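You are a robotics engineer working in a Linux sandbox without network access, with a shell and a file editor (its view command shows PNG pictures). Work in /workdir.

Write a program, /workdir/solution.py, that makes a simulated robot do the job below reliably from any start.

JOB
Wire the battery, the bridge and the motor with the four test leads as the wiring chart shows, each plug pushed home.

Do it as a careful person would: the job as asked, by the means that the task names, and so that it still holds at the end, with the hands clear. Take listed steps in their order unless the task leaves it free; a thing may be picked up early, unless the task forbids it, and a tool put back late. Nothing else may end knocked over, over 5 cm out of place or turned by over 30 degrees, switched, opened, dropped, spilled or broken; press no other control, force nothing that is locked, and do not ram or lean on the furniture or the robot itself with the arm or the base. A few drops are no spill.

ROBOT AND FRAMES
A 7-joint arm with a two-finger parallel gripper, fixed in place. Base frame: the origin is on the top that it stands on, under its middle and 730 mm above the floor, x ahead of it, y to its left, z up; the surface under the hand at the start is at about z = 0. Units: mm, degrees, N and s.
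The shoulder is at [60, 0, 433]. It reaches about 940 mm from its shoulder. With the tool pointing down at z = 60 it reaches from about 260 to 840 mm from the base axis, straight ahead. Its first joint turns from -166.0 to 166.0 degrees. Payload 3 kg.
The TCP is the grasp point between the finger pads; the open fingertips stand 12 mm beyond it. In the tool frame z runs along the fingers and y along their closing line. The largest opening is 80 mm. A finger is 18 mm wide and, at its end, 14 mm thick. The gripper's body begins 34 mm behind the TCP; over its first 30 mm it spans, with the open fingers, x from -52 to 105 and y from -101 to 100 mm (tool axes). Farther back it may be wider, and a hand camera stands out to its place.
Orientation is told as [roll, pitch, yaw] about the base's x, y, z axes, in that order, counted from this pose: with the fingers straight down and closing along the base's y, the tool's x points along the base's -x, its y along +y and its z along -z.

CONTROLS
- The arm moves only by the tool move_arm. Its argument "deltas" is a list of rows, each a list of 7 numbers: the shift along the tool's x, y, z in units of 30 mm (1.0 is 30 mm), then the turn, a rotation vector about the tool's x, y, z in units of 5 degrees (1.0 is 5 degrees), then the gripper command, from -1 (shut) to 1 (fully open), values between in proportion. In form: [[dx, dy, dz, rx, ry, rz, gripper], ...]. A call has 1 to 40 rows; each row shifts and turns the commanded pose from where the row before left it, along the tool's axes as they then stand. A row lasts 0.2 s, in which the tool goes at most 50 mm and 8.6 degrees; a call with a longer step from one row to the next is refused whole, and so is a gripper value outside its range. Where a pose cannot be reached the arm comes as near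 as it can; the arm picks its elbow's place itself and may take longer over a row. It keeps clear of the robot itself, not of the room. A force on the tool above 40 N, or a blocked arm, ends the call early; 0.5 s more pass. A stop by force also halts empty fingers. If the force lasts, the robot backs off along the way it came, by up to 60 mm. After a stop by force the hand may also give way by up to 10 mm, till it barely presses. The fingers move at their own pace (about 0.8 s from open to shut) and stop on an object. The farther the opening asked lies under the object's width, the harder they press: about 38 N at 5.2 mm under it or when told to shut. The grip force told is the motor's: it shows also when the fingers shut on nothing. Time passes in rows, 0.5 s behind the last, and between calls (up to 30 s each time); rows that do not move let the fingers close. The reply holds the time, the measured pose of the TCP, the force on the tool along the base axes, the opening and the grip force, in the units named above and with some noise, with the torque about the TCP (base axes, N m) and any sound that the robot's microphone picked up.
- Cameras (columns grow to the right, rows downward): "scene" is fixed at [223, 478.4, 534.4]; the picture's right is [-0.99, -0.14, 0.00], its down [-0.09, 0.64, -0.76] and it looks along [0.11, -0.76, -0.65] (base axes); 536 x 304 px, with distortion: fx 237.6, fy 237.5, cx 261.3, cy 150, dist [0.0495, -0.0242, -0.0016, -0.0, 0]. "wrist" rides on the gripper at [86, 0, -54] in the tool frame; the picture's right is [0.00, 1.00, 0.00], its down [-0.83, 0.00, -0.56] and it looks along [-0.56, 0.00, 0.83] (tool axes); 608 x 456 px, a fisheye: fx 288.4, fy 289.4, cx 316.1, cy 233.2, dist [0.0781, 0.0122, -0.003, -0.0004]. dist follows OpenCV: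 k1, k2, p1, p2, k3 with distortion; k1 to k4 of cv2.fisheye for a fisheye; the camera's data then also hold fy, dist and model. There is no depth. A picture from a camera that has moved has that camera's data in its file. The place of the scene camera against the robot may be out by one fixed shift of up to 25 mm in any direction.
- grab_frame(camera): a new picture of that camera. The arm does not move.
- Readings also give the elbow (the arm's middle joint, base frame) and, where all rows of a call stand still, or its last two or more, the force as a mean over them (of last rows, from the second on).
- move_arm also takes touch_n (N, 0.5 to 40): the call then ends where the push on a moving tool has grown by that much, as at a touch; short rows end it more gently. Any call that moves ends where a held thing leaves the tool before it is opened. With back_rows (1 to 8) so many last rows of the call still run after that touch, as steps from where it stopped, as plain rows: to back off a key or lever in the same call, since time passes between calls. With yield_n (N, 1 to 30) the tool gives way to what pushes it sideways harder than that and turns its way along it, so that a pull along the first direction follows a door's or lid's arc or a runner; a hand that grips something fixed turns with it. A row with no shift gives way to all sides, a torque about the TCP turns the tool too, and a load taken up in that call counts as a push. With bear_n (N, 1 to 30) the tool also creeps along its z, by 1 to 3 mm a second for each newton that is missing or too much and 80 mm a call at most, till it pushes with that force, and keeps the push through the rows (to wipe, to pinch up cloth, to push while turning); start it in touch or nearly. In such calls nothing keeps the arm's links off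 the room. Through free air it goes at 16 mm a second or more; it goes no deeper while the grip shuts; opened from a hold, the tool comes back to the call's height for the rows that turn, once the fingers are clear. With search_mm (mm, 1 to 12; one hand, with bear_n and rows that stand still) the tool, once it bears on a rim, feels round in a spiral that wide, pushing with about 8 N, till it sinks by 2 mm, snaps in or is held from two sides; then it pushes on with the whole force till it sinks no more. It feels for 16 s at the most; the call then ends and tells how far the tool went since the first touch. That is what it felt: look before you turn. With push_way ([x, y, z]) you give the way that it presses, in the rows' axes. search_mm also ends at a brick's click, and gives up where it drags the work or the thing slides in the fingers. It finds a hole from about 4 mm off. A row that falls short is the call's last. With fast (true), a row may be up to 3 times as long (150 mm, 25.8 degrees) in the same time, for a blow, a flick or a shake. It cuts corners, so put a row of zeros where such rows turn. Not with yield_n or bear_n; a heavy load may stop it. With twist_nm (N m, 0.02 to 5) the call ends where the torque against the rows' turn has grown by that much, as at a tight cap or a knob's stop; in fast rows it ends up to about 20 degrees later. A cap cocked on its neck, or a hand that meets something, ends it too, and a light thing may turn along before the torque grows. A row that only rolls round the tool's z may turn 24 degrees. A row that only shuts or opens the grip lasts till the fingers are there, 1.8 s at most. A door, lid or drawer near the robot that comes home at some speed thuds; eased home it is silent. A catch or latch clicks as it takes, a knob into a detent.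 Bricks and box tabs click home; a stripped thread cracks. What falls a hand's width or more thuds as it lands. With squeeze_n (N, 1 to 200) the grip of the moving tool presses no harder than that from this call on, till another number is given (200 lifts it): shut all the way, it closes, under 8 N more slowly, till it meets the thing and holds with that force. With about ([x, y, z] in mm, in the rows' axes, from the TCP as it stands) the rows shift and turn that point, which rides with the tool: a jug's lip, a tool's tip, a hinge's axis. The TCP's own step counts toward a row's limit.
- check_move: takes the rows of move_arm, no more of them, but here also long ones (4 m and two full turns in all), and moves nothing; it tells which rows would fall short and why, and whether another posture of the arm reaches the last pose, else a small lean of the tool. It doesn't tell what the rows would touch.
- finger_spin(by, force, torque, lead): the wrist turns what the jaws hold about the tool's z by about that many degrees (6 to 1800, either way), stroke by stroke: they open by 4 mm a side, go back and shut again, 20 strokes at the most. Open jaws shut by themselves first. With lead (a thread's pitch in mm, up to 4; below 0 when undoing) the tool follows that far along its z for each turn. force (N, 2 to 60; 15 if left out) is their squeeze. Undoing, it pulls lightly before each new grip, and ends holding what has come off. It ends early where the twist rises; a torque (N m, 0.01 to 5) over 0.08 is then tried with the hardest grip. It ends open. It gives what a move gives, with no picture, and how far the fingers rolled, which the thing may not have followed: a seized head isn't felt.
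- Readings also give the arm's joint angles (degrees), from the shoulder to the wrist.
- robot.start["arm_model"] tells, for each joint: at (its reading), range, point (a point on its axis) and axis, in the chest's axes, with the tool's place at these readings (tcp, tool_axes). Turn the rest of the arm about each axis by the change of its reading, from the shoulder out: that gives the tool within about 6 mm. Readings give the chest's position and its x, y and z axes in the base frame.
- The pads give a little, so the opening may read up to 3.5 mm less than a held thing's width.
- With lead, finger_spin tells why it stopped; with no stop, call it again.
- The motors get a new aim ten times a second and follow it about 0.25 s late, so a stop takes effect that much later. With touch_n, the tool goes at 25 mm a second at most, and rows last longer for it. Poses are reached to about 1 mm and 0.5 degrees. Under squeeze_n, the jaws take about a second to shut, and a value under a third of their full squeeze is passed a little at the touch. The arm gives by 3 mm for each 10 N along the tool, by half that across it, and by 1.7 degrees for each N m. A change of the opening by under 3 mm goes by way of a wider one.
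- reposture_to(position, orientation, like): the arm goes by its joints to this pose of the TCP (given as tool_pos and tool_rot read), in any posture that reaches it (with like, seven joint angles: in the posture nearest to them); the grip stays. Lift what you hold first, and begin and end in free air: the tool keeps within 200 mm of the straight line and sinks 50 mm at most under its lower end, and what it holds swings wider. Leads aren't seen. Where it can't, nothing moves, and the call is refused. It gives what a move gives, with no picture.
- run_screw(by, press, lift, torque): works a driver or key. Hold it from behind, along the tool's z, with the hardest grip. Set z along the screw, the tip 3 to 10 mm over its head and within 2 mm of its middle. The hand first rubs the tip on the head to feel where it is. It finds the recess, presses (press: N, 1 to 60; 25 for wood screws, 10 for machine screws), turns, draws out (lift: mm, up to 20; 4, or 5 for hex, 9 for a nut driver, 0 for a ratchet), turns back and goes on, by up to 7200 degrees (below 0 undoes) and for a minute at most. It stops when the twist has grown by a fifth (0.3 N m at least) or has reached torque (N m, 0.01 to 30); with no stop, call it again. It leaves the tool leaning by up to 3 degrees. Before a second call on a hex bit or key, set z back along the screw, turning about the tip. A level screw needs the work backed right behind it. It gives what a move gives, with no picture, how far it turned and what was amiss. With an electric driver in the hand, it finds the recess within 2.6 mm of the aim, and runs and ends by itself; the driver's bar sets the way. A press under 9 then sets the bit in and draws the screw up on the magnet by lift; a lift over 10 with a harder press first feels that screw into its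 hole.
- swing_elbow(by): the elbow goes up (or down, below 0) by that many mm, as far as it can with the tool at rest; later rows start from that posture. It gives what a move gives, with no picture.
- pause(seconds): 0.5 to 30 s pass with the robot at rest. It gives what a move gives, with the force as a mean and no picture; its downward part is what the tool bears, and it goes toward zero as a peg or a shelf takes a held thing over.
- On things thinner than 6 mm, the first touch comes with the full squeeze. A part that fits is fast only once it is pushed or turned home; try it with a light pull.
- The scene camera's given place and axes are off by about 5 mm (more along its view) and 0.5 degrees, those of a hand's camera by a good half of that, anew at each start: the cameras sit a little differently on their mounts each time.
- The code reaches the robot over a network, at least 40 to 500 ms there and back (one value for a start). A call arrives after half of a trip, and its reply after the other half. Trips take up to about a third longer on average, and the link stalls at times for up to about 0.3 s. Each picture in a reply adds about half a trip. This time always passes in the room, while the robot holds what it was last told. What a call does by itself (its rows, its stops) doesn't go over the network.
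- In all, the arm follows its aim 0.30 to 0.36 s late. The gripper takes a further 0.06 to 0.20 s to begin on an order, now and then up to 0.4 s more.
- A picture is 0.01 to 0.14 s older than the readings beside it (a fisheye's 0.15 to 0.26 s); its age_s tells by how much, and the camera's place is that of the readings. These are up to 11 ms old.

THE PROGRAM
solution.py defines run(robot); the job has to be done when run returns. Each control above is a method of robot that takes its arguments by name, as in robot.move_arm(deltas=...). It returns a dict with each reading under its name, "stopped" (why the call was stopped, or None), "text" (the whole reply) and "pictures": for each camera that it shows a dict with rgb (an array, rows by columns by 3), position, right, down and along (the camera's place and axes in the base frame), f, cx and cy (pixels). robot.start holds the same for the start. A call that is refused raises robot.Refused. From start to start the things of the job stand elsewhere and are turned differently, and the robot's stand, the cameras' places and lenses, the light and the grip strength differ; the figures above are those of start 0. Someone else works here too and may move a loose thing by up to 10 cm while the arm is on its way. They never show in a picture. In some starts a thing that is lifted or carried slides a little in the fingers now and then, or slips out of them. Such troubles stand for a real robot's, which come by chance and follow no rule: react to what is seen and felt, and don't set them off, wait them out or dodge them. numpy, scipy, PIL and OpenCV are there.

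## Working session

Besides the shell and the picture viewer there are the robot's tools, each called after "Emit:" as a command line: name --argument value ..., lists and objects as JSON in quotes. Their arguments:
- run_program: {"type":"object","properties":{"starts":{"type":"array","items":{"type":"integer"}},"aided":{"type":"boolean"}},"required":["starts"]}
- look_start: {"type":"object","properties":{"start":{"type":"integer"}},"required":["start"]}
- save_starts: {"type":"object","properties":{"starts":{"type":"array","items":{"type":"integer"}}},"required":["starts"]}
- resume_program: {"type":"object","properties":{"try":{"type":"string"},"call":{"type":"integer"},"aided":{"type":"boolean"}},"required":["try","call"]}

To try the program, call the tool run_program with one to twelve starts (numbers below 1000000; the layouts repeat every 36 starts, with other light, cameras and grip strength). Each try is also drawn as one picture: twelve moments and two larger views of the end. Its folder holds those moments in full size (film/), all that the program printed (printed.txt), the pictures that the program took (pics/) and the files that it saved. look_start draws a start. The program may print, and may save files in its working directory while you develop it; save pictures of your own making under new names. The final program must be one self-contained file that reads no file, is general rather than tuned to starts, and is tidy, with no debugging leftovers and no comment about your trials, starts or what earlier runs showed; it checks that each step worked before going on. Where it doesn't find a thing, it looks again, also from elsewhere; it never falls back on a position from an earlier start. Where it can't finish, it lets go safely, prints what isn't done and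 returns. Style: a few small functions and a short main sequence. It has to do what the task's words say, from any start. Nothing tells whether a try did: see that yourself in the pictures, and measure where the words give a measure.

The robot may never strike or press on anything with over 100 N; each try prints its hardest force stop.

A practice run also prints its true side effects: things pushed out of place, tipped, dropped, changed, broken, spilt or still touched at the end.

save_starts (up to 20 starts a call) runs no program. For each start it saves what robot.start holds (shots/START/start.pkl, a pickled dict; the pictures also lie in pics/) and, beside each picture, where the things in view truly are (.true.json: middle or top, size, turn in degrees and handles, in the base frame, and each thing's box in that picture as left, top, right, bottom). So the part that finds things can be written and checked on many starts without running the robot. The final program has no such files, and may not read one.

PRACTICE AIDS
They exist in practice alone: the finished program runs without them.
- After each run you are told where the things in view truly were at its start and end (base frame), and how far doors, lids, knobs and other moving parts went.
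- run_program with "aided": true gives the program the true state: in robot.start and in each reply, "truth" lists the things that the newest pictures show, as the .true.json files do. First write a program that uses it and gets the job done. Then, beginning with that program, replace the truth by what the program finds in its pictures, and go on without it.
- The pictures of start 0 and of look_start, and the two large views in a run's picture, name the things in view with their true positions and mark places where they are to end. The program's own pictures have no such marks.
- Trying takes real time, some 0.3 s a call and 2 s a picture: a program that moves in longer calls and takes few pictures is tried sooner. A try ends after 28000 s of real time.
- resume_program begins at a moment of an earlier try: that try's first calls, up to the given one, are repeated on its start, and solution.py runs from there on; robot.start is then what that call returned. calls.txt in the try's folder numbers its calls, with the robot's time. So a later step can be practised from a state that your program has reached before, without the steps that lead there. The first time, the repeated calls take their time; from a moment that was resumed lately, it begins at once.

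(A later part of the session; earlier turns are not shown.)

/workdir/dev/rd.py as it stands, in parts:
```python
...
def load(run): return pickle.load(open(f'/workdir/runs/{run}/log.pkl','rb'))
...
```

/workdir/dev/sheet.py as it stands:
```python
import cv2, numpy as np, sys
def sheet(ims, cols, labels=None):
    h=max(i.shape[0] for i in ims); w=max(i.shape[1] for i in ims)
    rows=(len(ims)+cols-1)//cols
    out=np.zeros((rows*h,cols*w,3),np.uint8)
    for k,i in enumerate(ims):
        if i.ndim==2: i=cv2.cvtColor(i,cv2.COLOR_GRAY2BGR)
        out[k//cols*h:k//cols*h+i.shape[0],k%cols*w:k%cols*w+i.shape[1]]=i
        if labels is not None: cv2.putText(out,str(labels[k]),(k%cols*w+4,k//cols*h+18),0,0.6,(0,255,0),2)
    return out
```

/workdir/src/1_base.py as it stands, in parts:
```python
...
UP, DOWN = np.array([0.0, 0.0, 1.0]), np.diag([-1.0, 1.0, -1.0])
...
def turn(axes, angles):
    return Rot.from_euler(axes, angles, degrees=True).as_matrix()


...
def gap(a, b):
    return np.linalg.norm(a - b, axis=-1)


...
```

View /workdir/dev/a.png

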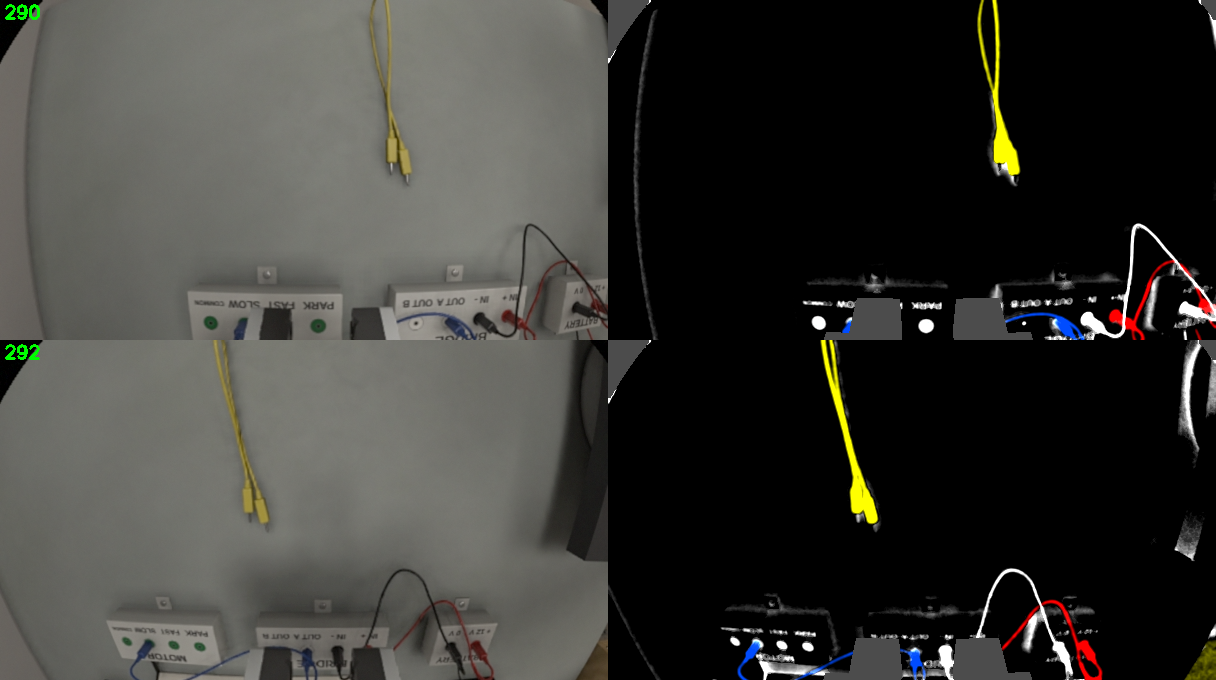

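```bash
cd /workdir/dev; cat > tilt.py <<'E'
from rd import *
for run in sys.argv[1:]:
    log=load(run); out=[]; t0=None
    for i,(n,k,r) in enumerate(log):
        if 'tool_pos' not in r: continue
        pl=[t for t in r.get('truth') or [] if 'plug' in t['name'] and gap(np.array(t['centre']),r['tool_pos'])<25]
        R=turn('xyz',r['tool_rot'])@DOWN
        if pl and 8<r['width']<13:
            u=R@[.7071,0,.7071]; exp=np.degrees(np.arccos(-u[2]))
            if t0 is None: t0=r['clock']; out.append(f"\n{i} {pl[0]['name'][:3]} F{r['gripper_force']:.0f}:")
            if r['tool_pos'][2]>84 or exp>45: out.append(f"{r['clock']-t0:.0f}s/z{r['tool_pos'][2]:.0f}/e{exp:.0f}:{pl[0]['tilt']-exp:.0f}")
        else: t0=None
    print(run,*out)
E
python tilt.py 017_start26 017_start34 | cut -c1-230; tail -1 ../runs/017_start34/trace.txt
```

```text
017_start26 
23 red F22: 0s/z16/e90:-0 3s/z220/e90:-0 6s/z275/e98:-0 8s/z330/e84:-1 10s/z440/e0:1 13s/z310/e0:1 17s/z173/e0:1 18s/z173/e0:-0 21s/z91/e0:-0 26s/z89/e0:-0 27s/z87/e0:-0 
57 red F22: 0s/z16/e90:-0 3s/z129/e90:-0 5s/z134/e76:2 7s/z138/e50:2 9s/z142/e23:1 11s/z147/e0:3 12s/z123/e0:3 13s/z99/e0:3 15s/z86/e0:3 
90 bla F22: 0s/z16/e90:-0 4s/z220/e90:3 6s/z275/e93:8 7s/z330/e77:6 10s/z440/e0:8 13s/z310/e0:8 16s/z172/e0:11 18s/z173/e0:11 21s/z91/e0:11 26s/z89/e0:14 27s/z87/e0:14 42s/z85/e2:10 48s/z85/e5:4 54s/z85/e4:15 55s/z86/e0:15 71s/z85
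152 bla F22: 0s/z440/e0:6 3s/z309/e0:6 6s/z172/e0:8 8s/z172/e0:8 10s/z90/e0:8 15s/z88/e0:8 17s/z86/e0:8 
181 bla F22: 0s/z17/e90:-0 2s/z130/e90:-0 4s/z134/e76:1 6s/z138/e51:1 8s/z143/e23:1 10s/z147/e0:1 12s/z122/e0:1 13s/z99/e0:1 14s/z87/e0:1 
213 blu F22: 0s/z16/e45:45 2s/z90/e45:45 4s/z98/e45:45 5s/z63/e45:45 6s/z28/e45:45 
232 blu F22: 0s/z16/e90:-1 4s/z220/e90:2 6s/z330/e58:7 9s/z440/e0:10 12s/z310/e0:10 15s/z174/e0:10 17s/z172/e0:10 20s/z91/e0:10 24s/z90/e0:10 26s/z88/e0:10 41s/z86/e2:6 
268 blu F22: 0s/z17/e90:-0 2s/z130/e90:-0 5s/z138/e52:1 7s/z148/e0:1 8s/z123/e0:1 9s/z98/e0:1 11s/z86/e0:1
017_start34 
23 red F32: 0s/z16/e45:45 2s/z89/e45:45 4s/z94/e47:45 6s/z99/e45:45 7s/z63/e45:45 9s/z27/e45:45 11s/z16/e45:45 
43 red F31: 0s/z17/e90:-0 4s/z219/e90:-0 6s/z274/e94:-0 7s/z330/e78:-0 10s/z440/e0:-0 13s/z310/e0:-0 16s/z173/e0:-0 18s/z173/e0:-0 20s/z91/e0:5 25s/z90/e0:5 26s/z88/e0:5 42s/z86/e2:1 43s/z84/e5:-5 
81 red F32: 0s/z16/e90:-0 3s/z128/e90:-0 5s/z133/e80:0 7s/z138/e56:-0 8s/z144/e27:0 10s/z148/e0:5 12s/z123/e0:7 13s/z99/e0:7 15s/z86/e0:7 25s/z85/e2:3 
113 bla F32: 0s/z14/e45:45 2s/z91/e45:45 4s/z99/e45:45 
132 bla F32: 0s/z16/e90:-0 3s/z218/e90:-0 5s/z274/e97:-0 7s/z330/e82:-1 10s/z440/e0:-0 13s/z310/e0:-0 16s/z172/e0:3 18s/z173/e0:3 20s/z91/e0:3 25s/z90/e0:7 26s/z88/e0:7 37s/z85/e2:3 42s/z88/e2:3 43s/z85/e5:-3 
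171 bla F32: 0s/z16/e90:-0 2s/z130/e90:-0 4s/z134/e75:-0 6s/z139/e50:0 8s/z144/e22:1 10s/z148/e0:3 12s/z123/e0:3 13s/z100/e0:3 14s/z88/e0:3 24s/z84/e2:-1 
203 blu F32: 0s/z17/e90:1 3s/z220/e90:1 8s/z440/e0:2 11s/z310/e0:2 15s/z172/e0:4 16s/z174/e0:4 19s/z91/e0:4 23s/z90/e0:4 25s/z87/e0:4 35s/z84/e2:0 
234 blu F33: 0s/z16/e90:-2 2s/z130/e90:-2 4s/z139/e54:-2 7s/z149/e0:2 8s/z123/e0:2 9s/z100/e0:2 11s/z87/e0:2 27s/z86/e2:2 34s/z85/e5:2 
272 yel F32: 0s/z16/e90:0 4s/z219/e90:0 7s/z329/e56:1 10s/z440/e0:5 13s/z310/e0:5 17s/z175/e0:9 18s/z174/e0:9 21s/z92/e0:9 25s/z88/e0:9 26s/z86/e0:9 42s/z86/e2:5 
308 yel F32: 0s/z16/e90:0 2s/z129/e90:0 5s/z139/e51:1 7s/z148/e0:1 8s/z124/e0:1 9s/z100/e0:1 11s/z88/e0:1
real 1433.5545282363892
```

```bash
cd /workdir; ls; wc -l src/*.py; cat dev/build.sh; cat src/1_base.py src/2_row.py
```

```text
__pycache__
dev
pics
runs
shots
solution.py
src
start0
  249 src/1_base.py
  135 src/2_row.py
   46 src/3_bench.py
  132 src/4_see.py
   84 src/5_plan.py
  246 src/6_act.py
   17 src/stub.py
  909 total
cd /workdir/src; cat [0-9]_*.py stub.py ../dev/wrap.py > ../solution.py; python -m py_compile ../solution.py
"""Wire the battery, the bridge and the motor with the four test leads.

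The hand camera finds the row of sockets and is calibrated on it. From then on poses are in the bench's frame:
x runs along the row from the battery's +12 V, y points to the chart. A lying plug is gripped with the hand
leaning 45 degrees one way; with the hand leaning 45 degrees the other way its pin points down.
"""
from collections import Counter, namedtuple
from contextlib import suppress
from functools import lru_cache
from itertools import product

import cv2
import numpy as np
from scipy import ndimage
from scipy.optimize import least_squares
from scipy.spatial.transform import Rotation as Rot

SOCKETS = ["+12 V", "0 V", "IN+", "IN-", "OUT A", "OUT B", "PARK", "FAST", "SLOW", "COMMON"]
# The chart's connections, in the order in which they are made.
WIRING = {"IN+": "red", "+12 V": "red", "IN-": "black", "0 V": "black",
          "OUT A": "blue", "SLOW": "blue", "OUT B": "yellow", "COMMON": "yellow"}
COLOURS = ["red", "black", "blue", "yellow"]
PITCH, TOP = 42.0, 40.0
UP, DOWN = np.array([0.0, 0.0, 1.0]), np.diag([-1.0, 1.0, -1.0])
LENS, SIGHT = np.array([86.0, 0.0, -54.0]), np.array([-0.56, 0.0, 0.83])
# Joint angles that bring an arm which reaches round the back of the robot's mast over its top.
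OVER_THE_MAST = [[35, -45, 70, 100, 42, 95, 100], [46, -43, 62, 95, 42, 55, 100], [66, -49, 48, 90, 38, 45, 95],
                 [85, -55, 35, 85, 35, 40, 90], [80, -40, -10, 65, 5, 45, 20], [70, -28, -15, 95, 0, 58, 10], [60, -15, -20, 125, 0, 70, 0]]
# Manners of gripping a lying plug: flip, skew and lean of the hand, and its shift along and across the plug.
LEANING = [(0, skew, 45, abs(skew) / 7 - 6, aside) for skew in (0, -12, 12, -24, 24) for aside in (0, -3, 3)]
UPRIGHT = list(product((0, 180), (0, -25, 25), (0, -20, 20, 40), (0, -8, 8), (0, -3, 3)))
# The middle of a plug in the leaning grip, in the tool's axes.
HELD = np.array([-1.4, 0.0, 12.7])
# Aims for a plug that sits askew in the fingers: tilt of the hand, and its shift backward and sideways.
POKES = [(-2, 0, 0), (-5, 1.5, 0), (4, 0, 0), (-2, 0, 0), (-5, 5, 0), (9, 0, 0), (0, 0, 3), (0, 0, -3), (-5, 9, 0)]

Plug = namedtuple("Plug", "colour centre axis score")


class Trouble(Exception):
    """A step did not work."""


def turn(axes, angles):
    return Rot.from_euler(axes, angles, degrees=True).as_matrix()


def facing(heading, lean=0.0):
    """Tool axes: the camera's side points along heading, and a positive lean raises it."""
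    return turn("z", heading + 180) @ DOWN @ turn("y", lean)


def way(heading):
    return np.array([np.cos(np.radians(heading)), np.sin(np.radians(heading)), 0.0])


def heading_of(v):
    return np.degrees(np.arctan2(v[1], v[0]))


def gap(a, b):
    return np.linalg.norm(a - b, axis=-1)


@lru_cache
def hand_blocks(opening):
    """Points on the fingers, the palm, the cameras and the wrist, block by block, in the tool's axes."""
    y = opening / 2
    fingers = [(-9, 9, s * (y + inner), s * (y + outer), z0, z1) for s in (-1, 1)
               for inner, outer, z0, z1 in ((0, 14, -4, 12), (0, 22, -16, -4), (5, 34, -34, -16))]
    blocks = []
    for block in fingers + [(-24, 24, -101, 101, -100, -34), (-52, -30, -17, 17, -79, -44), (75, 105, -14, 14, -75, -49),
                            (-48, 48, -48, 48, -200, -100), (-110, 110, -60, 60, -330, -200), (-60, 60, -110, 110, -330, -200)]:
        ends = np.reshape(block, (3, 2))
        grid = np.stack(np.meshgrid(*[np.linspace(a, b, 2 + int(abs(b - a) / (8 - ends[2, 1] / 8))) for a, b in ends]), -1)
        blocks.append(grid[(grid[..., None] == ends).any((-1, -2))])
    return blocks


class Arm:
    """The arm's kinematics, in the base frame."""

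    def __init__(self, start):
        model, chest = start["arm_model"], np.array(start["chest axes"]).T
        self.zero, (self.low, self.high) = np.array(model["at"]), np.array(model["range"]).T
        self.points = np.array(model["point"]) @ chest.T + start["chest position"]
        self.axes = np.array(model["axis"]) @ chest.T
        self.tcp = chest @ model["tcp"] + start["chest position"]
        self.tool = chest @ np.array(model["tool_axes"]).T

    def forward(self, q):
        R, t, points, axes = np.eye(3)[None], np.zeros((1, 3)), [], []
        for j in range(7):
            points.append(np.broadcast_to(R @ self.points[j] + t, (len(q), 3)))
            R = R @ Rot.from_rotvec(np.outer(q[:, j] - self.zero[j], self.axes[j]), degrees=True).as_matrix()
            axes.append(R @ self.axes[j])
            t = points[j] - R @ self.points[j]
        return R @ self.tcp + t, R @ self.tool, np.stack(points, 1), np.stack(axes, 1)

    def solve(self, p, R, q):
        for _ in range(20):
            tcp, tool, points, axes = self.forward(q)
            miss = np.c_[(p - tcp) / 300, Rot.from_matrix(R @ tool.transpose(0, 2, 1)).as_rotvec()]
            J = np.concatenate([np.cross(axes, tcp[:, None] - points) / 300, axes], 2)
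            dq = (J @ np.linalg.solve(J.transpose(0, 2, 1) @ J + 1e-3 * np.eye(6), miss[..., None]))[..., 0]
            dq /= np.maximum(1, np.abs(dq).max(1, keepdims=True) / 0.5)
            q = np.clip(q + np.degrees(dq), self.low + 2, self.high - 2)
        return q, np.linalg.norm(miss, axis=1) < 0.003

    def posture(self, p, R):
        """The most relaxed joint angles for a pose, and their strain."""
        bearing = heading_of(p - self.points[0])
        seeds = [[bearing - q3, 30, q3, 120, q5, 30, q7] for q3, q5, q7 in product((-40, -20, 0, 20, 40), (-70, 0, 70), (-160, -50, 60))]
        q, good = self.solve(p, R, np.array(seeds))
        tight = np.clip(1 - np.minimum(q - self.low, self.high - q) / 30, 0, 1)
        strain = (q[:, 2] / 45) ** 2 + (q[:, 4] / 120) ** 2 + 3 * (tight ** 2).sum(1) + 50 * (q[:, 1] < -40) + ((62 - q[:, 3]).clip(0) / 11) ** 2
        strain[~good] = np.inf
        return q[strain.argmin()], strain.min()

    def route(self, q0, q1, splits=3):
        """Joint angles on the way to q1 that keep the tool near the straight line."""
        q = np.linspace(q0, q1, 9)
        tcp, tool, _, _ = self.forward(q)
        line = np.linspace(tcp[0], tcp[-1], 9)
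        if splits == 0 or (gap(tcp, line).max() < 35 and np.abs(q1 - q0)[:6].max() < 70):
            return [q1]
        middle = self.solve(line[4], tool[4], q[4:5])[0][0]
        return self.route(q0, middle, splits - 1) + self.route(middle, q1, splits - 1)


class Hand:
    """The gripper and its camera, with poses in a frame of choice."""

    def __init__(self, robot):
        self.robot, self.arm = robot, Arm(robot.start)
        self.origin, self.frame = np.zeros(3), np.eye(3)
        self.opening, self.mount, self.heard = 80.0, np.zeros(6), ""
        self.reframe(self.origin, 0, robot.start)

    def reframe(self, origin, heading, reply=None):
        self.origin, self.frame = origin * [1, 1, 0], turn("z", heading)
        self.read(reply or self.reply)
        self.aim = self.p, self.R

    def read(self, reply):
        self.reply, self.q, self.width = reply, np.array(reply["joint angles"]), reply["width"]
        self.p, self.R = (reply["tool_pos"] - self.origin) @ self.frame, self.frame.T @ turn("xyz", reply["tool_rot"]) @ DOWN
        self.heard += reply.get("heard", "")
        return reply

    def posture(self, p, R):
        return self.arm.posture(self.frame @ p + self.origin, self.frame @ R)

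    def send(self, rows, **options):
        """Run rows; tell whether they ran to their end."""
        stopped = self.read(self.robot.move_arm(deltas=np.array(rows).tolist(), **options))["stopped"]
        if stopped or gap(self.p, self.aim[0]) > 3:
            self.aim = self.p, self.R
            return False
        return True

    def move(self, p, R=None, step=15.0, **options):
        """Go in a straight line; tell whether the hand arrived."""
        p0, R0 = self.aim
        spin = Rot.from_matrix(np.eye(3) if R is None else R0.T @ R).as_rotvec(degrees=True)
        n = int(np.ceil(max(gap(p, p0) / step, np.linalg.norm(spin) / 6, 1)))
        poses = [(p0 + (p - p0) * k / n, R0 @ Rot.from_rotvec(spin * k / n, degrees=True).as_matrix()) for k in range(n + 1)]
        rows = [[*(axes.T @ (p - p0) / n / 30), *(spin / n / 5), self.opening / 40 - 1] for _, axes in poses[:-1]]
        for k in range(0, n, 40):
            self.aim = poses[min(k + 40, n)]
            if not self.send(rows[k:k + 40], **options):
                return False
        return True

    def follow(self, points, **options):
        """Go through points that lie close together, without turning."""
        steps = np.diff([self.aim[0], *points], axis=0) @ self.aim[1] / 30
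        self.aim = points[-1], self.aim[1]
        return self.send([[*step, 0, 0, 0, self.opening / 40 - 1] for step in steps], **options)

    def grip(self, opening):
        self.opening = opening
        self.send([[0, 0, 0, 0, 0, 0, opening / 40 - 1]] * 2)

    def swing(self, route, pose=None):
        """Go through free air by these joint angles, and end at this exact pose of the base frame."""
        tcps, tools, _, _ = self.arm.forward(route)
        tcps[-1], tools[-1] = pose or (tcps[-1], tools[-1])
        for like, tcp, tool in zip(route, tcps, tools):
            angles = Rot.from_matrix(tool @ DOWN).as_euler("xyz", degrees=True)
            try:
                if self.read(self.robot.reposture_to(position=tcp.tolist(), orientation=angles.tolist(), like=like.tolist()))["stopped"]:
                    break
            except self.robot.Refused:
                continue
        self.aim = self.p, self.R

    def travel(self, p, R):
        """Go through free air to a pose, in a relaxed posture."""
        q, strain = self.posture(p, R)
        if strain < np.inf:
            self.swing(np.array(self.arm.route(self.q, q)), (self.frame @ p + self.origin, self.frame @ R))
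        if gap(self.p, p) > 3 or np.abs(self.R - R).max() > 0.05:
            raise Trouble("the arm did not get to its place")
        self.aim = p, R

    def look(self):
        data = dict(self.robot.grab_frame(camera="wrist")["pictures"]["wrist"])
        data["position"] = data["position"] - self.origin
        data.update({key: data[key] @ self.frame for key in ("position", "right", "down", "along")})
        return Picture(data, self.R, self.mount, self.p, self.width)

    def look_from(self, lens, heading, lean):
        R = facing(heading, lean)
        self.travel(lens - R @ LENS, R)
        return self.look()


class Picture:
    def __init__(self, data, tool=np.eye(3), mount=np.zeros(6), tcp=None, opening=None):
        self.data, self.tool, self.tcp, self.opening = data, tool, tcp, opening
        self.rgb = data["rgb"].astype(np.float32)
        self.remount(mount)

    def remount(self, mount):
        data = self.data
        self.position = data["position"] + self.tool @ mount[:3]
        self.axes = Rot.from_rotvec(mount[3:], degrees=True).as_matrix() @ np.array([data["right"], data["down"], data["along"]])
        return self

    def project(self, points):
        data, v = self.data, (points - self.position) @ self.axes.T
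        k, r = data["dist"], np.hypot(v[..., 0], v[..., 1]) + 1e-9
        t = np.minimum(np.arctan2(r, v[..., 2]), 1.2)
        if data["model"] == "fisheye":
            bent = t * np.polyval([k[3], k[2], k[1], k[0], 1], t * t)
        else:
            bent = np.tan(t) * np.polyval([k[1], k[0], 1], np.minimum(np.tan(t) ** 2, 2))
        return v[..., :2] * (bent / r)[..., None] * [data["f"], data["fy"]] + [data["cx"], data["cy"]]

    def lookup(self, image, points, outside=0.0):
        """An image's values at a 2-D array of points in space."""
        uv = self.project(points).astype(np.float32)
        return cv2.remap(image, uv[..., 0], uv[..., 1], cv2.INTER_LINEAR, borderValue=(outside,) * 4)

    def sample(self, points):
        return np.log(self.lookup(self.rgb, points) + 12)


def patch(centre, half, step):
    x, y = np.meshgrid(*[np.arange(-half, half + step / 2, step)] * 2, indexing="ij")
    return centre + np.stack([x, y, 0 * x], -1)


def peaks(score, points, least, most=40):
    at = np.argwhere((score == ndimage.maximum_filter(score, 7)) & (score > least))
    return points[tuple(at[np.argsort(-score[tuple(at.T)])][:most].T)]


def find_motor(picture, base=np.zeros(3), step=2.5):
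    """Score, middle and heading of the best row of four green sockets."""
    points = patch(base + TOP * UP, 1000, step)
    view = picture.sample(points)
    r, g, b = np.moveaxis(cv2.GaussianBlur(view, (0, 0), 4 / step) - cv2.GaussianBlur(view, (0, 0), 12 / step), -1, 0)
    green = np.minimum(np.minimum(g - r, 2 * (g - b)), -r)
    ways = np.array([way(h) * scale for h in np.arange(0, 360, 1.5) for scale in (0.94, 1, 1.06)])
    best = (0.0, None, None)
    for first in peaks(green, points, 0.03):
        row = first + ways[:, None] * np.arange(7)[:, None] * PITCH / 2
        v = ndimage.map_coordinates(green, np.moveaxis((row - points[0, 0])[..., :2] / step, -1, 0), order=1)
        score = v[:, ::2].min(1) - v[:, 1::2].max(1).clip(0)
        k = score.argmax()
        if score[k] > best[0]:
            best = (score[k], row[k, 3], heading_of(ways[k] * np.sign(np.cross(ways[k], first - base)[2])))
    return best


def find_sockets(picture, motor, heading, step=1.5):
    """Rough places of the ten sockets, from the battery's +12 V to the motor's COMMON."""
    along = way(heading)
    points = patch(motor - 300 * along, 400, step)
    view = picture.sample(points)
    r, g, b = np.moveaxis(cv2.GaussianBlur(view, (0, 0), 4 / step) - cv2.GaussianBlur(view, (0, 0), 12 / step), -1, 0)
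    dark = -(r + g + b) / 3 - 2 * np.abs(r - g)
    pairs = []
    for red in peaks(np.minimum(r - g, -b), points, 0.04):
        x, y, _ = turn("z", -heading) @ (red - motor)
        v = ndimage.map_coordinates(dark, ((red + np.outer([0.5, 1, 1.5], along * PITCH) - points[0, 0])[:, :2] / step).T, order=1)
        if abs(y) < 30 and x < -150 and v[1] - max(v[0], v[2], 0) > 0.03:
            pairs.append((x, red))
    if len(pairs) != 2:
        raise Trouble("the battery's and the bridge's sockets were not found")
    (_, battery), (_, bridge) = sorted(pairs, key=lambda pair: pair[0])
    return np.array([first + along * PITCH * k for first, n in ((battery, 2), (bridge, 4), (motor - 1.5 * PITCH * along, 4)) for k in range(n)])


def spot_socket(picture, guess, white, reach, step=0.4):
    """The pixel of a socket's middle: its coloured collar, or the dark hole of a white one."""
    points = patch(guess, reach + 13, step)
    grey = picture.sample(points).mean(-1)
    radius, soft = (2.2, 1.2) if white else (8.5, 1.2)
    offsets = patch(np.zeros(3), 12, step)
    r = np.linalg.norm(offsets, axis=-1) + 1e-9
    edge = (r - radius) * np.exp(-((r - radius) / soft) ** 2 / 2) / np.maximum(r, 1)
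    sector = (np.arctan2(offsets[..., 1], offsets[..., 0]) // (np.pi / 3)).astype(int)
    parts = []
    for k in range(-3, 3):
        outer, inner = (edge * (sector == k)).clip(0), (-edge * (sector == k)).clip(0)
        parts.append(cv2.filter2D(grey, -1, (outer / outer.sum() - inner / inner.sum()).astype(np.float32)))
    score = np.where(np.abs(points - guess).max(-1) <= reach, np.mean(parts, 0), 0)
    i, j = np.unravel_index(score.argmax(), score.shape)
    if np.min(parts, 0)[i, j] < max(0.03, 0.45 * score[i, j]) or score[i - 1:i + 2, j - 1:j + 2].min() == 0:
        return None
    shift = [(a - c) / (2 * (a - 2 * b + c)) for a, b, c in (score[i - 1:i + 2, j], score[i, j - 1:j + 2])]
    return picture.project(points[i, j] + step * np.array([*shift, 0]))


def calibrate(pictures, sockets):
    """Fit the sockets' places and the hand camera's mounting to all pictures at once."""
    x = np.r_[np.zeros(6), sockets[:, :2].ravel(), TOP, TOP]
    white = np.isin(np.arange(10), (4, 5))

    def places(x):
        return np.c_[x[6:26].reshape(10, 2), np.where(white, x[27], x[26])]

    def misses(x):
        fitted = np.array([picture.remount(x[:6]).project(places(x)) for picture in pictures])
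        gaps = np.linalg.norm(np.diff(places(x)[:, :2], axis=0), axis=1)[[0, 2, 3, 4, 6, 7, 8]]
        return np.r_[np.concatenate([(fitted[n, k] - uv) / 0.3 for n, k, uv in seen]), x[:3] / 4, x[3:6] / 0.4, (gaps - PITCH) / 0.2, (x[26:] - TOP) / 5]

    for reach in (12, 3):
        seen = [(n, k, spot_socket(picture.remount(x[:6]), place, white[k], reach))
                for n, picture in enumerate(pictures) for k, place in enumerate(places(x))
                if np.linalg.norm(place - picture.position) < (330 if white[k] else 420)]
        seen = [sight for sight in seen if sight[2] is not None]
        fit = least_squares(misses, x, loss="cauchy", f_scale=2)
        x = fit.x
    if len(seen) < 20 or np.median(np.abs(fit.fun)) > 2:
        raise Trouble("the sockets were not seen clearly")
    return x[:6], places(x)


def glimpse_motor(hand, pictures):
    """Find the motor's sockets in these pictures, or else by looking around."""
    score, motor, heading = max([(0, None, None)] + [find_motor(Picture(data)) for data in pictures], key=lambda found: found[0])
    hand.reframe(np.zeros(3), 0)
    hand.move(hand.p * [1, 1, 0] + 380 * UP, step=25)
    if hand.reply["elbow"][0] < -100:
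        hand.swing(np.array(OVER_THE_MAST))
    bearing = heading_of(hand.p)
    for swing in (0, -35, -70, 35, -105):
        with suppress(Trouble):
            if score <= 0.1:
                hand.travel(330 * way(bearing + swing) + 400 * UP, facing(bearing + swing + 180, -15))
                score, motor, heading = find_motor(hand.look())
    if score <= 0.1:
        raise Trouble("the motor's sockets were not found")
    return motor, heading


def measure_bench(hand, shift):
    """Measure the sockets, calibrate the hand camera on them and take the bench's frame."""
    pictures = []
    for x, y, heading, lean, distance in ((-240, -60, -90, 15, 350), (-300, -40, 0, 0, 260), (-240, 0, -90, -20, 230),
                                          (-240, -100, -90, 34, 230), (-180, -40, 180, 0, 260)):
        pictures.append(hand.look_from([x + shift, y, TOP] - facing(heading, lean) @ SIGHT * distance, heading, lean))
    _, motor, heading = find_motor(pictures[0], base=-hand.origin @ hand.frame)
    if motor is None:
        raise Trouble("the motor's sockets were not found again")
    hand.mount, sockets = calibrate(pictures, find_sockets(pictures[0], motor, heading))
    sockets = sockets @ hand.frame.T + hand.origin
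    hand.reframe(sockets[0], heading_of(sockets[-1] - sockets[0]))
    return Bench((sockets - hand.origin) @ hand.frame, -hand.origin @ hand.frame)


def find_bench(hand):
    """The bench, looked for from other places if need be; None if it is not found."""
    for pictures, shift in ((hand.robot.start["pictures"].values(), 0), ([], 30), ([], -30)):
        with suppress(Trouble):
            hand.reframe(*glimpse_motor(hand, pictures))
            return measure_bench(hand, shift)
    return None
```

```bash
cd /workdir; cat src/3_bench.py src/4_see.py
```

```text
class Bench:
    """What stands and lies on the bench."""

    def __init__(self, sockets, base):
        self.sockets, self.base = dict(zip(SOCKETS, sockets)), base
        self.boxes = [(sockets[first, 0] - 26, sockets[last, 0] + 26) for first, last in ((0, 1), (2, 5), (6, 9))]
        self.seated, self.heights, self.checked = {}, {}, set()
        self.plugs, self.views, self.tried = [], [], []
        self.failures, self.unrest, self.dice = Counter(), 0, np.random.default_rng(0)

    def anchor(self, colour):
        """The socket that already holds a plug of this colour, if any."""
        return next((name for name in self.seated if WIRING[name] == colour), None)

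    def whim(self):
        """A random cost, so that what has failed is not tried in just the same way again."""
        return self.unrest * self.dice.random()

    def height(self, points):
        """How high the fixed things and the seated plugs reach under these points, with a margin."""
        x, y = points[..., 0], points[..., 1]
        height = np.maximum((y > 55) * (2 * (y - 55) + TOP), (np.hypot(x - self.base[0], y - self.base[1]) < 125) * 300)
        for left, right in self.boxes:
            height = np.maximum(height, ((x > left - 3) & (x < right + 3) & (np.abs(y) < 41)) * (TOP + 1))
            height = np.maximum(height, ((np.abs(x - (left + right) / 2) < 12) & (np.abs(y) < 60)) * 6)
        for name in self.seated:
            height = np.maximum(height, (np.hypot(x - self.sockets[name][0], y) < 13) * 84)
        return height

    def is_clear(self, p, R, opening, wanted=None):
        """Whether the hand fits there without touching a fixed thing or another plug."""
        points = p + np.concatenate(hand_blocks(opening)) @ R.T
        low = points[points[:, 2] < 60]
        for plug in self.plugs:
            if wanted is None or gap(plug.centre, wanted.centre) > 10:
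                nearest = plug.centre + np.outer(((low - plug.centre) @ plug.axis).clip(-12, 12), plug.axis)
                if ((gap(low[:, :2], nearest[:, :2]) < 7) & (low[:, 2] < nearest[:, 2] + 6)).any():
                    return False
        return (points[:, 2] > self.height(points)).all()

    def clutter(self, centre, heading, along, across, but=None):
        """The share of a rectangle's grid that the surveys show covered by leads, but for those of one colour."""
        points = centre + np.stack(np.meshgrid(along, across, [0.0]), -1)[:, :, 0] @ turn("z", heading).T
        return np.mean([np.max([view.lookup(view.tints[colour], points) for colour in COLOURS if colour != but], 0) for view in self.views])


def hand_mask(picture):
    """The pixels that show the hand itself or the lens's dark corners."""
    mask = (cv2.blur(picture.rgb.max(-1), (5, 5)) < 1).astype(np.uint8)
    for block in hand_blocks(picture.opening)[:7]:
        uv = picture.project(picture.tcp + block @ picture.tool.T)
        if np.ptp(block[:, 1]) < 100:
            cv2.fillConvexPoly(mask, cv2.convexHull(uv.astype(np.int32)), 1)
        else:
            edge = uv[(block[:, 0] == block[:, 0].max()) & (block[:, 2] == block[:, 2].max())]
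            cv2.fillPoly(mask, [np.r_[edge, [[2000, 2000], [-2000, 2000]]].astype(np.int32)], 1)
    return cv2.dilate(mask, np.ones((5, 5), np.uint8)) > 0


def tint(picture, distance):
    """Add to the picture how much each pixel looks like each lead's plastic, and where the hand hides the view."""
    def disc(width):
        return cv2.getStructuringElement(cv2.MORPH_ELLIPSE, (int(width * picture.data["f"] / distance) | 1,) * 2)

    log = np.log(picture.rgb + 12)
    r, g, b = np.moveaxis(cv2.GaussianBlur(log, (0, 0), 0.7) - np.median(log[20:280:4, 100:500:4], (0, 1)), -1, 0)
    dark = cv2.morphologyEx((r + g + b) / 3, cv2.MORPH_BLACKHAT, disc(28))
    red, blue, yellow = (r - g - 0.6 * np.abs(g - b)) / 0.5, (b - r) / 0.45, (g - b - 0.6 * np.abs(r - g)) / 0.45
    black = dark / 0.55 - 1.5 * np.maximum(np.maximum(red, blue), yellow).clip(0)
    black = np.maximum(black, 0.8 * cv2.morphologyEx(black.clip(0, 1), cv2.MORPH_CLOSE, disc(11)) * (dark / 0.1).clip(0.5, 1))
    picture.hidden = hand_mask(picture).astype(np.float32)
    picture.tints = {colour: (1.25 * value - 0.25).clip(0, 1).astype(np.float32) * (1 - picture.hidden)
                     for colour, value in zip(COLOURS, (red, black, blue, yellow))}
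    return picture


def outline():
    """Places along and across a plug, and their weights: positive on its body and tail, negative around them."""
    s, t = (v.ravel() for v in np.meshgrid(np.arange(-31.0, 28, 2), np.arange(-12.0, 12.1, 1.5)))
    inside = np.maximum(np.minimum(6.5 - np.abs(t), 15.5 - np.abs(s)), np.where(s < 0, np.where(s > -25, 3.3, 2) - np.abs(t), -9))
    weight = np.tanh(inside / 1.5) * np.exp(-inside.clip(None, 0) ** 2 / 50)
    return np.array([s ** 0, s, s * s, t, s * t]), np.where(weight > 0, weight / weight.clip(0).sum(), -weight / weight.clip(None, 0).sum())


TERMS, WEIGHTS = outline()


def likeness(views, colour, centres, axes):
    """How well plugs with these middles and axes would explain the views; 1 is a perfect match."""
    s, t = np.array([[-20, -20, 0, 0, 20, 20], [-8, 8, -8, 8, -8, 8]])
    blend = np.linalg.pinv(np.array([s ** 0, s, s * s, t, s * t])) @ TERMS
    scores = []
    for view in views:
        across = np.cross(axes, centres - view.position)
        across /= np.linalg.norm(across, axis=-1, keepdims=True)
        corners = view.project(centres[:, None] + s[:, None] * axes[:, None] + t[:, None] * across[:, None])
        u, v = (np.moveaxis(corners, -1, 0) @ blend).astype(np.float32)
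        shown, hidden = (cv2.remap(image, u, v, cv2.INTER_LINEAR, borderValue=edge) for image, edge in ((view.tints[colour], 0), (view.hidden, 1)))
        scores.append(shown @ WEIGHTS + 0.6 * hidden @ WEIGHTS.clip(0))
    return np.mean(scores, 0)


def fit_plug(views, colour, centres, axes, spread):
    """Refine the best of these guesses; spread is how far to search along x, y, z and in the axis's x, y, z."""
    random = np.random.default_rng(0)
    for shrink in (1, 1, 0.6, 0.6, 0.35, 0.35, 0.2, 0.1, 0):
        axes = axes / np.linalg.norm(axes, axis=1, keepdims=True)
        score = likeness(views, colour, centres, axes)
        plug = Plug(colour, centres[score.argmax()], axes[score.argmax()], score.max())
        steps = random.normal(size=(50, 6)) * (random.random((50, 6)) < 0.6) * spread * shrink
        steps[0] = 0
        centres, axes = np.maximum(plug.centre + steps[:, :3], [-np.inf, -np.inf, 6]), plug.axis + steps[:, 3:]
    return plug


def plug_at(views, colour, point):
    """The plug that best explains the views near this point; it is taken to lie flat unless they speak against it."""
    ways = np.array([way(heading) + rise * UP for heading in range(0, 360, 15) for rise in (0, -0.6, 0.6)] + [-UP + [0.1, 0, 0]])
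    plug = fit_plug(views, colour, np.tile(point, (len(ways), 1)), ways, [3, 3, 3, 0.15, 0.15, 0.15])
    plug = max(plug, fit_plug(views, colour, plug.centre[None], -plug.axis[None], [2, 2, 1, 0.1, 0.1, 0.1]), key=lambda fit: fit.score)
    flat = fit_plug(views, colour, plug.centre[None] * [1, 1, 0] + 6 * UP, plug.axis[None] * [1, 1, 0], [1.5, 1.5, 0, 0.07, 0.07, 0])
    return flat if plug.centre[2] < 14 and flat.score > plug.score - 0.04 else plug


def find_plugs(bench, middle):
    """The loose plugs that both views show, each where the colours of both agree on a thick body."""
    grid = np.array([patch(np.array([middle, -170, z]), 330, 2)[:, 44:-45] for z in range(6, 67, 10)], np.float32)
    sheet = grid.reshape(-1, *grid.shape[2:])
    hidden = [view.lookup(view.hidden, sheet, 1).reshape(grid.shape[:3]) for view in bench.views]
    tints = [view.lookup(np.dstack(list(view.tints.values())), sheet).reshape(*grid.shape[:3], 4) for view in bench.views]
    free = (grid[..., 2] > bench.height(grid[0]) - 20) & (np.minimum(*hidden) < 0.5) & ((np.maximum(*hidden) < 0.5) | (grid[..., 2] < 10))
    plugs = []
    for k, colour in enumerate(COLOURS):
        thick = ndimage.gaussian_filter(np.minimum(tints[0][..., k] + hidden[0], tints[1][..., k] + hidden[1]), (0, 2, 2)) * free
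        found = [plug_at(bench.views, colour, point) for point in peaks(thick, grid, 0.4, 8)]
        taken = [socket + rise * UP for socket in bench.sockets.values() for rise in (0, 15)]
        room = 2 - sum(WIRING[name] == colour for name in bench.seated)
        for plug in sorted(found, key=lambda fit: -fit.score):
            if plug.score > (0.55 if -390 < plug.centre[1] < -50 else 0.7) and room > 0 and gap(np.array(taken), plug.centre).min() > 11:
                plugs.append(plug)
                taken.append(plug.centre)
                room -= 1
    return plugs


def survey(hand, bench, middle, front):
    """Look at the bench around this x from two sides, and by so much farther to the front."""
    near = max(middle - 90, bench.base[0] + 350)
    lenses = sorted([((near, -270 - front, 340), 8), ((near + 170, -140 - front, 340), 28)], key=lambda view: abs(view[0][0] - hand.p[0]))
    bench.views = [tint(hand.look_from(np.array(lens), -90, lean), 340) for lens, lean in lenses]
    bench.plugs = find_plugs(bench, middle)


def look_closely(hand, plug):
    """The plug's place as a picture from close by shows it."""
    picture = hand.look()
    centres = patch(plug.centre, 12, 2).reshape(-1, 3)
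    seen = fit_plug([tint(picture, gap(picture.position, plug.centre))], plug.colour, centres, np.tile(plug.axis, (len(centres), 1)), [1, 1, 0, 0.08, 0.08, 0])
    say('close', np.round(seen.centre - plug.centre, 1), round(heading_of(seen.axis) - heading_of(plug.axis)), round(seen.score, 2))
    if seen.score < 0.55 or gap(seen.centre, plug.centre) > 6 or seen.axis @ plug.axis < 0.97:
        raise Trouble(f"the {plug.colour} plug is not where it was")
    return seen


def plug_height(picture, socket, step=0.25):
    """How far the plug in this socket stands above its seat, by its shoulders in a level view; infinite if none is seen."""
    across = np.cross(socket - picture.position, UP)
    z, t = np.meshgrid(np.arange(14, 56, step), np.arange(-14, 14.1, step), indexing="ij")
    view = picture.sample(socket + z[..., None] * UP + t[..., None] * across / np.linalg.norm(across))
    unlike = view - np.median(view[(np.abs(t) < 4) & (z < 26)], 0)
    unlike = np.linalg.norm(unlike - 0.5 * unlike.mean(-1, keepdims=True), axis=-1).clip(0, 0.4) / 0.4
    z, t = np.meshgrid(np.arange(-6, 6.1, step), np.arange(-10, 10.1, step), indexing="ij")
    shoulders = ((np.abs(t) > 4.2) & (np.abs(t) < 5.6) & (np.abs(z) < 3)) * np.sign(z)
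    flanks = (z < -1) * (1.0 * (np.abs(t) > 8.5) / 1.5 - (np.abs(t) < 5.5) / 5.5)
    score = cv2.matchTemplate(unlike, sum(share * part / part.clip(0).sum() for share, part in ((0.7, shoulders), (0.3, flanks))).astype(np.float32), cv2.TM_CCORR)
    row = score.max(1).argmax()
    say('hscore', round(float(score.max()), 2))
    return socket[2] - TOP + row * step - 9 if score.max() > 0.3 else np.inf
```

```bash
cd /workdir; cat src/5_plan.py; cat src/stub.py dev/wrap.py
```

```text
def grip_pose(plug, flip, skew, lean, along, aside):
    """The pose and the opening for a grip on a lying plug; shutting the fingers takes out the skew."""
    heading = heading_of(plug.axis)
    R = facing(heading + flip + skew, lean)
    tips = 9 * abs(R[2, 0]) - 12 * R[2, 2]
    p = plug.centre + along * plug.axis + aside * way(heading + 90) - 3 * R[:, 2] * [1, 1, 0] + (tips - 4.3) * UP
    return p, R, 22 + 0.35 * abs(skew)


def hover(p, R):
    return p + 85 * UP - 45 * R[:, 2] * [1, 1, 0]


def strain_at(hand, p, R):
    """How awkward it is for the arm to come down to a pose; infinite if too awkward."""
    strain = hand.posture(p, R)[1]
    if strain < 3.5:
        strain = max(strain, hand.posture(hover(p, R), R)[1])
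    return strain if strain < 3.5 else np.inf


def cheapest(bench, options, further_cost):
    """The best of some (cost, choice) pairs once their further costs are added. After failures, chance has a say."""
    best = (np.inf, None)
    for cost, choice in sorted(((cost + bench.whim(), choice) for cost, choice in options), key=lambda option: option[0]):
        if cost < best[0]:
            best = min(best, (cost + further_cost(choice), choice), key=lambda option: option[0])
    return best


def plan_grip(hand, bench, plug, manners, place=None):
    """The cost and the manner of the best grip on a plug, which must also suit the place where it is to be laid."""
    def crowding(p, R, opening):
        tips, heading, along = (p + 4 * R[:, 2]) * [1, 1, 0] + (plug.centre[2] - 4) * UP, heading_of(R[:, 0]), np.arange(-10, 11, 2)
        under = bench.clutter(tips, heading, along, np.outer([-1, 1], np.arange(2, 15, 2) + opening / 2).ravel())
        between = bench.clutter(tips, heading, along, np.linspace(-1, 1, 13) * opening / 2, plug.colour)
        return 12 * under + 40 * max(0, between - 0.04)

    def further_cost(manner):
        grips = [grip_pose(plug, *manner)] + ([grip_pose(place, manner[0], 0, *manner[2:])] if place else [])
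        return np.mean([strain_at(hand, p, R) for p, R, _ in grips]) if all(bench.is_clear(*grip, plug) for grip in grips) else np.inf

    doubt = 4 * (1 - plug.score) + 2.5 * sum(other.colour == plug.colour and gap(other.centre, plug.centre) < 10 for other in bench.tried)
    costs = [doubt + crowding(*grip_pose(plug, *manner)) + np.abs(manner) @ [0, 1 / 15, 1 / 25, 1 / 20, 1 / 6] for manner in manners]
    return cheapest(bench, zip(costs, manners), further_cost)


def free_place(hand, bench, plug, tail, lengths):
    """A clear place near the plug where it would lie ready for the leaning grip, with its lead trailing toward tail."""
    def further_cost(place):
        p, R, opening = grip_pose(place, *LEANING[0])
        return strain_at(hand, p, R) if bench.is_clear(p, R, opening, plug) else np.inf

    options = []
    for length, heading in product(lengths, range(-180, 180, 8)):
        centre = tail * [1, 1, 0] + length * way(heading) + 6 * UP
        if -360 < centre[1] < -130 and gap(centre, bench.base) > 320:
            clutter = sum(bench.clutter(centre, heading, np.arange(-size - 8, size, 3), np.arange(-size, size, 3), plug.colour) for size in (38, 62))
            options.append((100 * clutter + gap(centre, plug.centre) / 100 + max(0, 210 + centre[1]) / 30, Plug(plug.colour, centre, way(heading), 1)))
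    return cheapest(bench, options, further_cost)[1] or Plug(plug.colour, np.array([250.0, -220.0, 6.0]), way(-90), 1)


def plan_shift(hand, bench, plug):
    """The cost of laying a plug ready for the leaning grip, the manner of the grip from above, and the place."""
    anchor = bench.anchor(plug.colour)
    tail, lengths = (bench.sockets[anchor], range(200, 281, 20)) if anchor else (plug.centre - 130 * plug.axis, range(130, 271, 20))
    place = free_place(hand, bench, plug, tail, lengths)
    cost, manner = plan_grip(hand, bench, plug, UPRIGHT, place)
    return cost + gap(plug.centre, place.centre) / 100, manner, place


def plan_seat(hand, bench, socket, held, liked=-90):
    """The hand's pose when the held plug is home; held is the middle of its body in the tool's axes."""
    def pose(heading):
        R = facing(heading, -45)
        return bench.sockets[socket] + 15 * UP - R @ held, R

    def further_cost(heading):
        p, R = pose(heading)
        return strain_at(hand, p, R) if bench.is_clear(p - 4 * UP, R, 22) else np.inf

    return pose(cheapest(bench, [(abs(heading - liked) / 20, heading) for heading in range(-130, -39, 10)], further_cost)[1] or -90)


_look = Hand.look
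def _look2(hand):
    picture = _look(hand)
    hand.robot.log[-1][1].update(origin=hand.origin, frame=hand.frame, mount=hand.mount)
    return picture
Hand.look = _look2
_find = find_plugs
def find_plugs(bench, middle):
    ROBOT[0].log[-1][1].update(sockets=np.array(list(bench.sockets.values())), seated=set(bench.seated))
    return _find(bench, middle)
ROBOT = []
_run0 = run
def run(robot):
    ROBOT[:] = [robot]
    _run0(robot)


import pickle as _pk, time as _tm
class _Rec:
    def __init__(s, r): s.r=r; s.start=r.start; s.Refused=r.Refused; s.log=[('start',{},r.start)]; s.f=open('trace.txt','w'); s.t=_tm.time()
    def say(s,*a): print(*a,file=s.f,flush=True)
    def __getattr__(s,n):
        def call(**k):
            try: r=getattr(s.r,n)(**k)
            except s.Refused as e:
                s.say(n,'REFUSED',e); raise
            s.log.append((n,k,r))
            o={a:b for a,b in k.items() if a not in('deltas','position','orientation','like')}
            if 'tool_pos' in r: s.say(f"{len(s.log)-1} {r['clock']} {n[:4]}{len(k.get('deltas',[])) or ''} {o or ''} {r['tool_pos']} {r['tool_rot']} F{r['wrist_force']} w{r['width']}/{r['gripper_force']:.0f} q{np.round(r['joint angles']).astype(int).tolist()} {(r['stopped'] or '')[:70]}".replace(', ',','), {a:b for a,b in r.items() if a not in s.start and 'joints allow' not in a and 'stops so' not in a} or '')
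            else: s.say(len(s.log)-1,n,o or '',r['text'][:150])
            return r
        return call
_run=run
def run(robot):
    global say
    r=_Rec(robot); say=r.say
    try: _run(r)
    finally:
        r.say('real',_tm.time()-r.t)
        _pk.dump(r.log,open('log.pkl','wb'))
```

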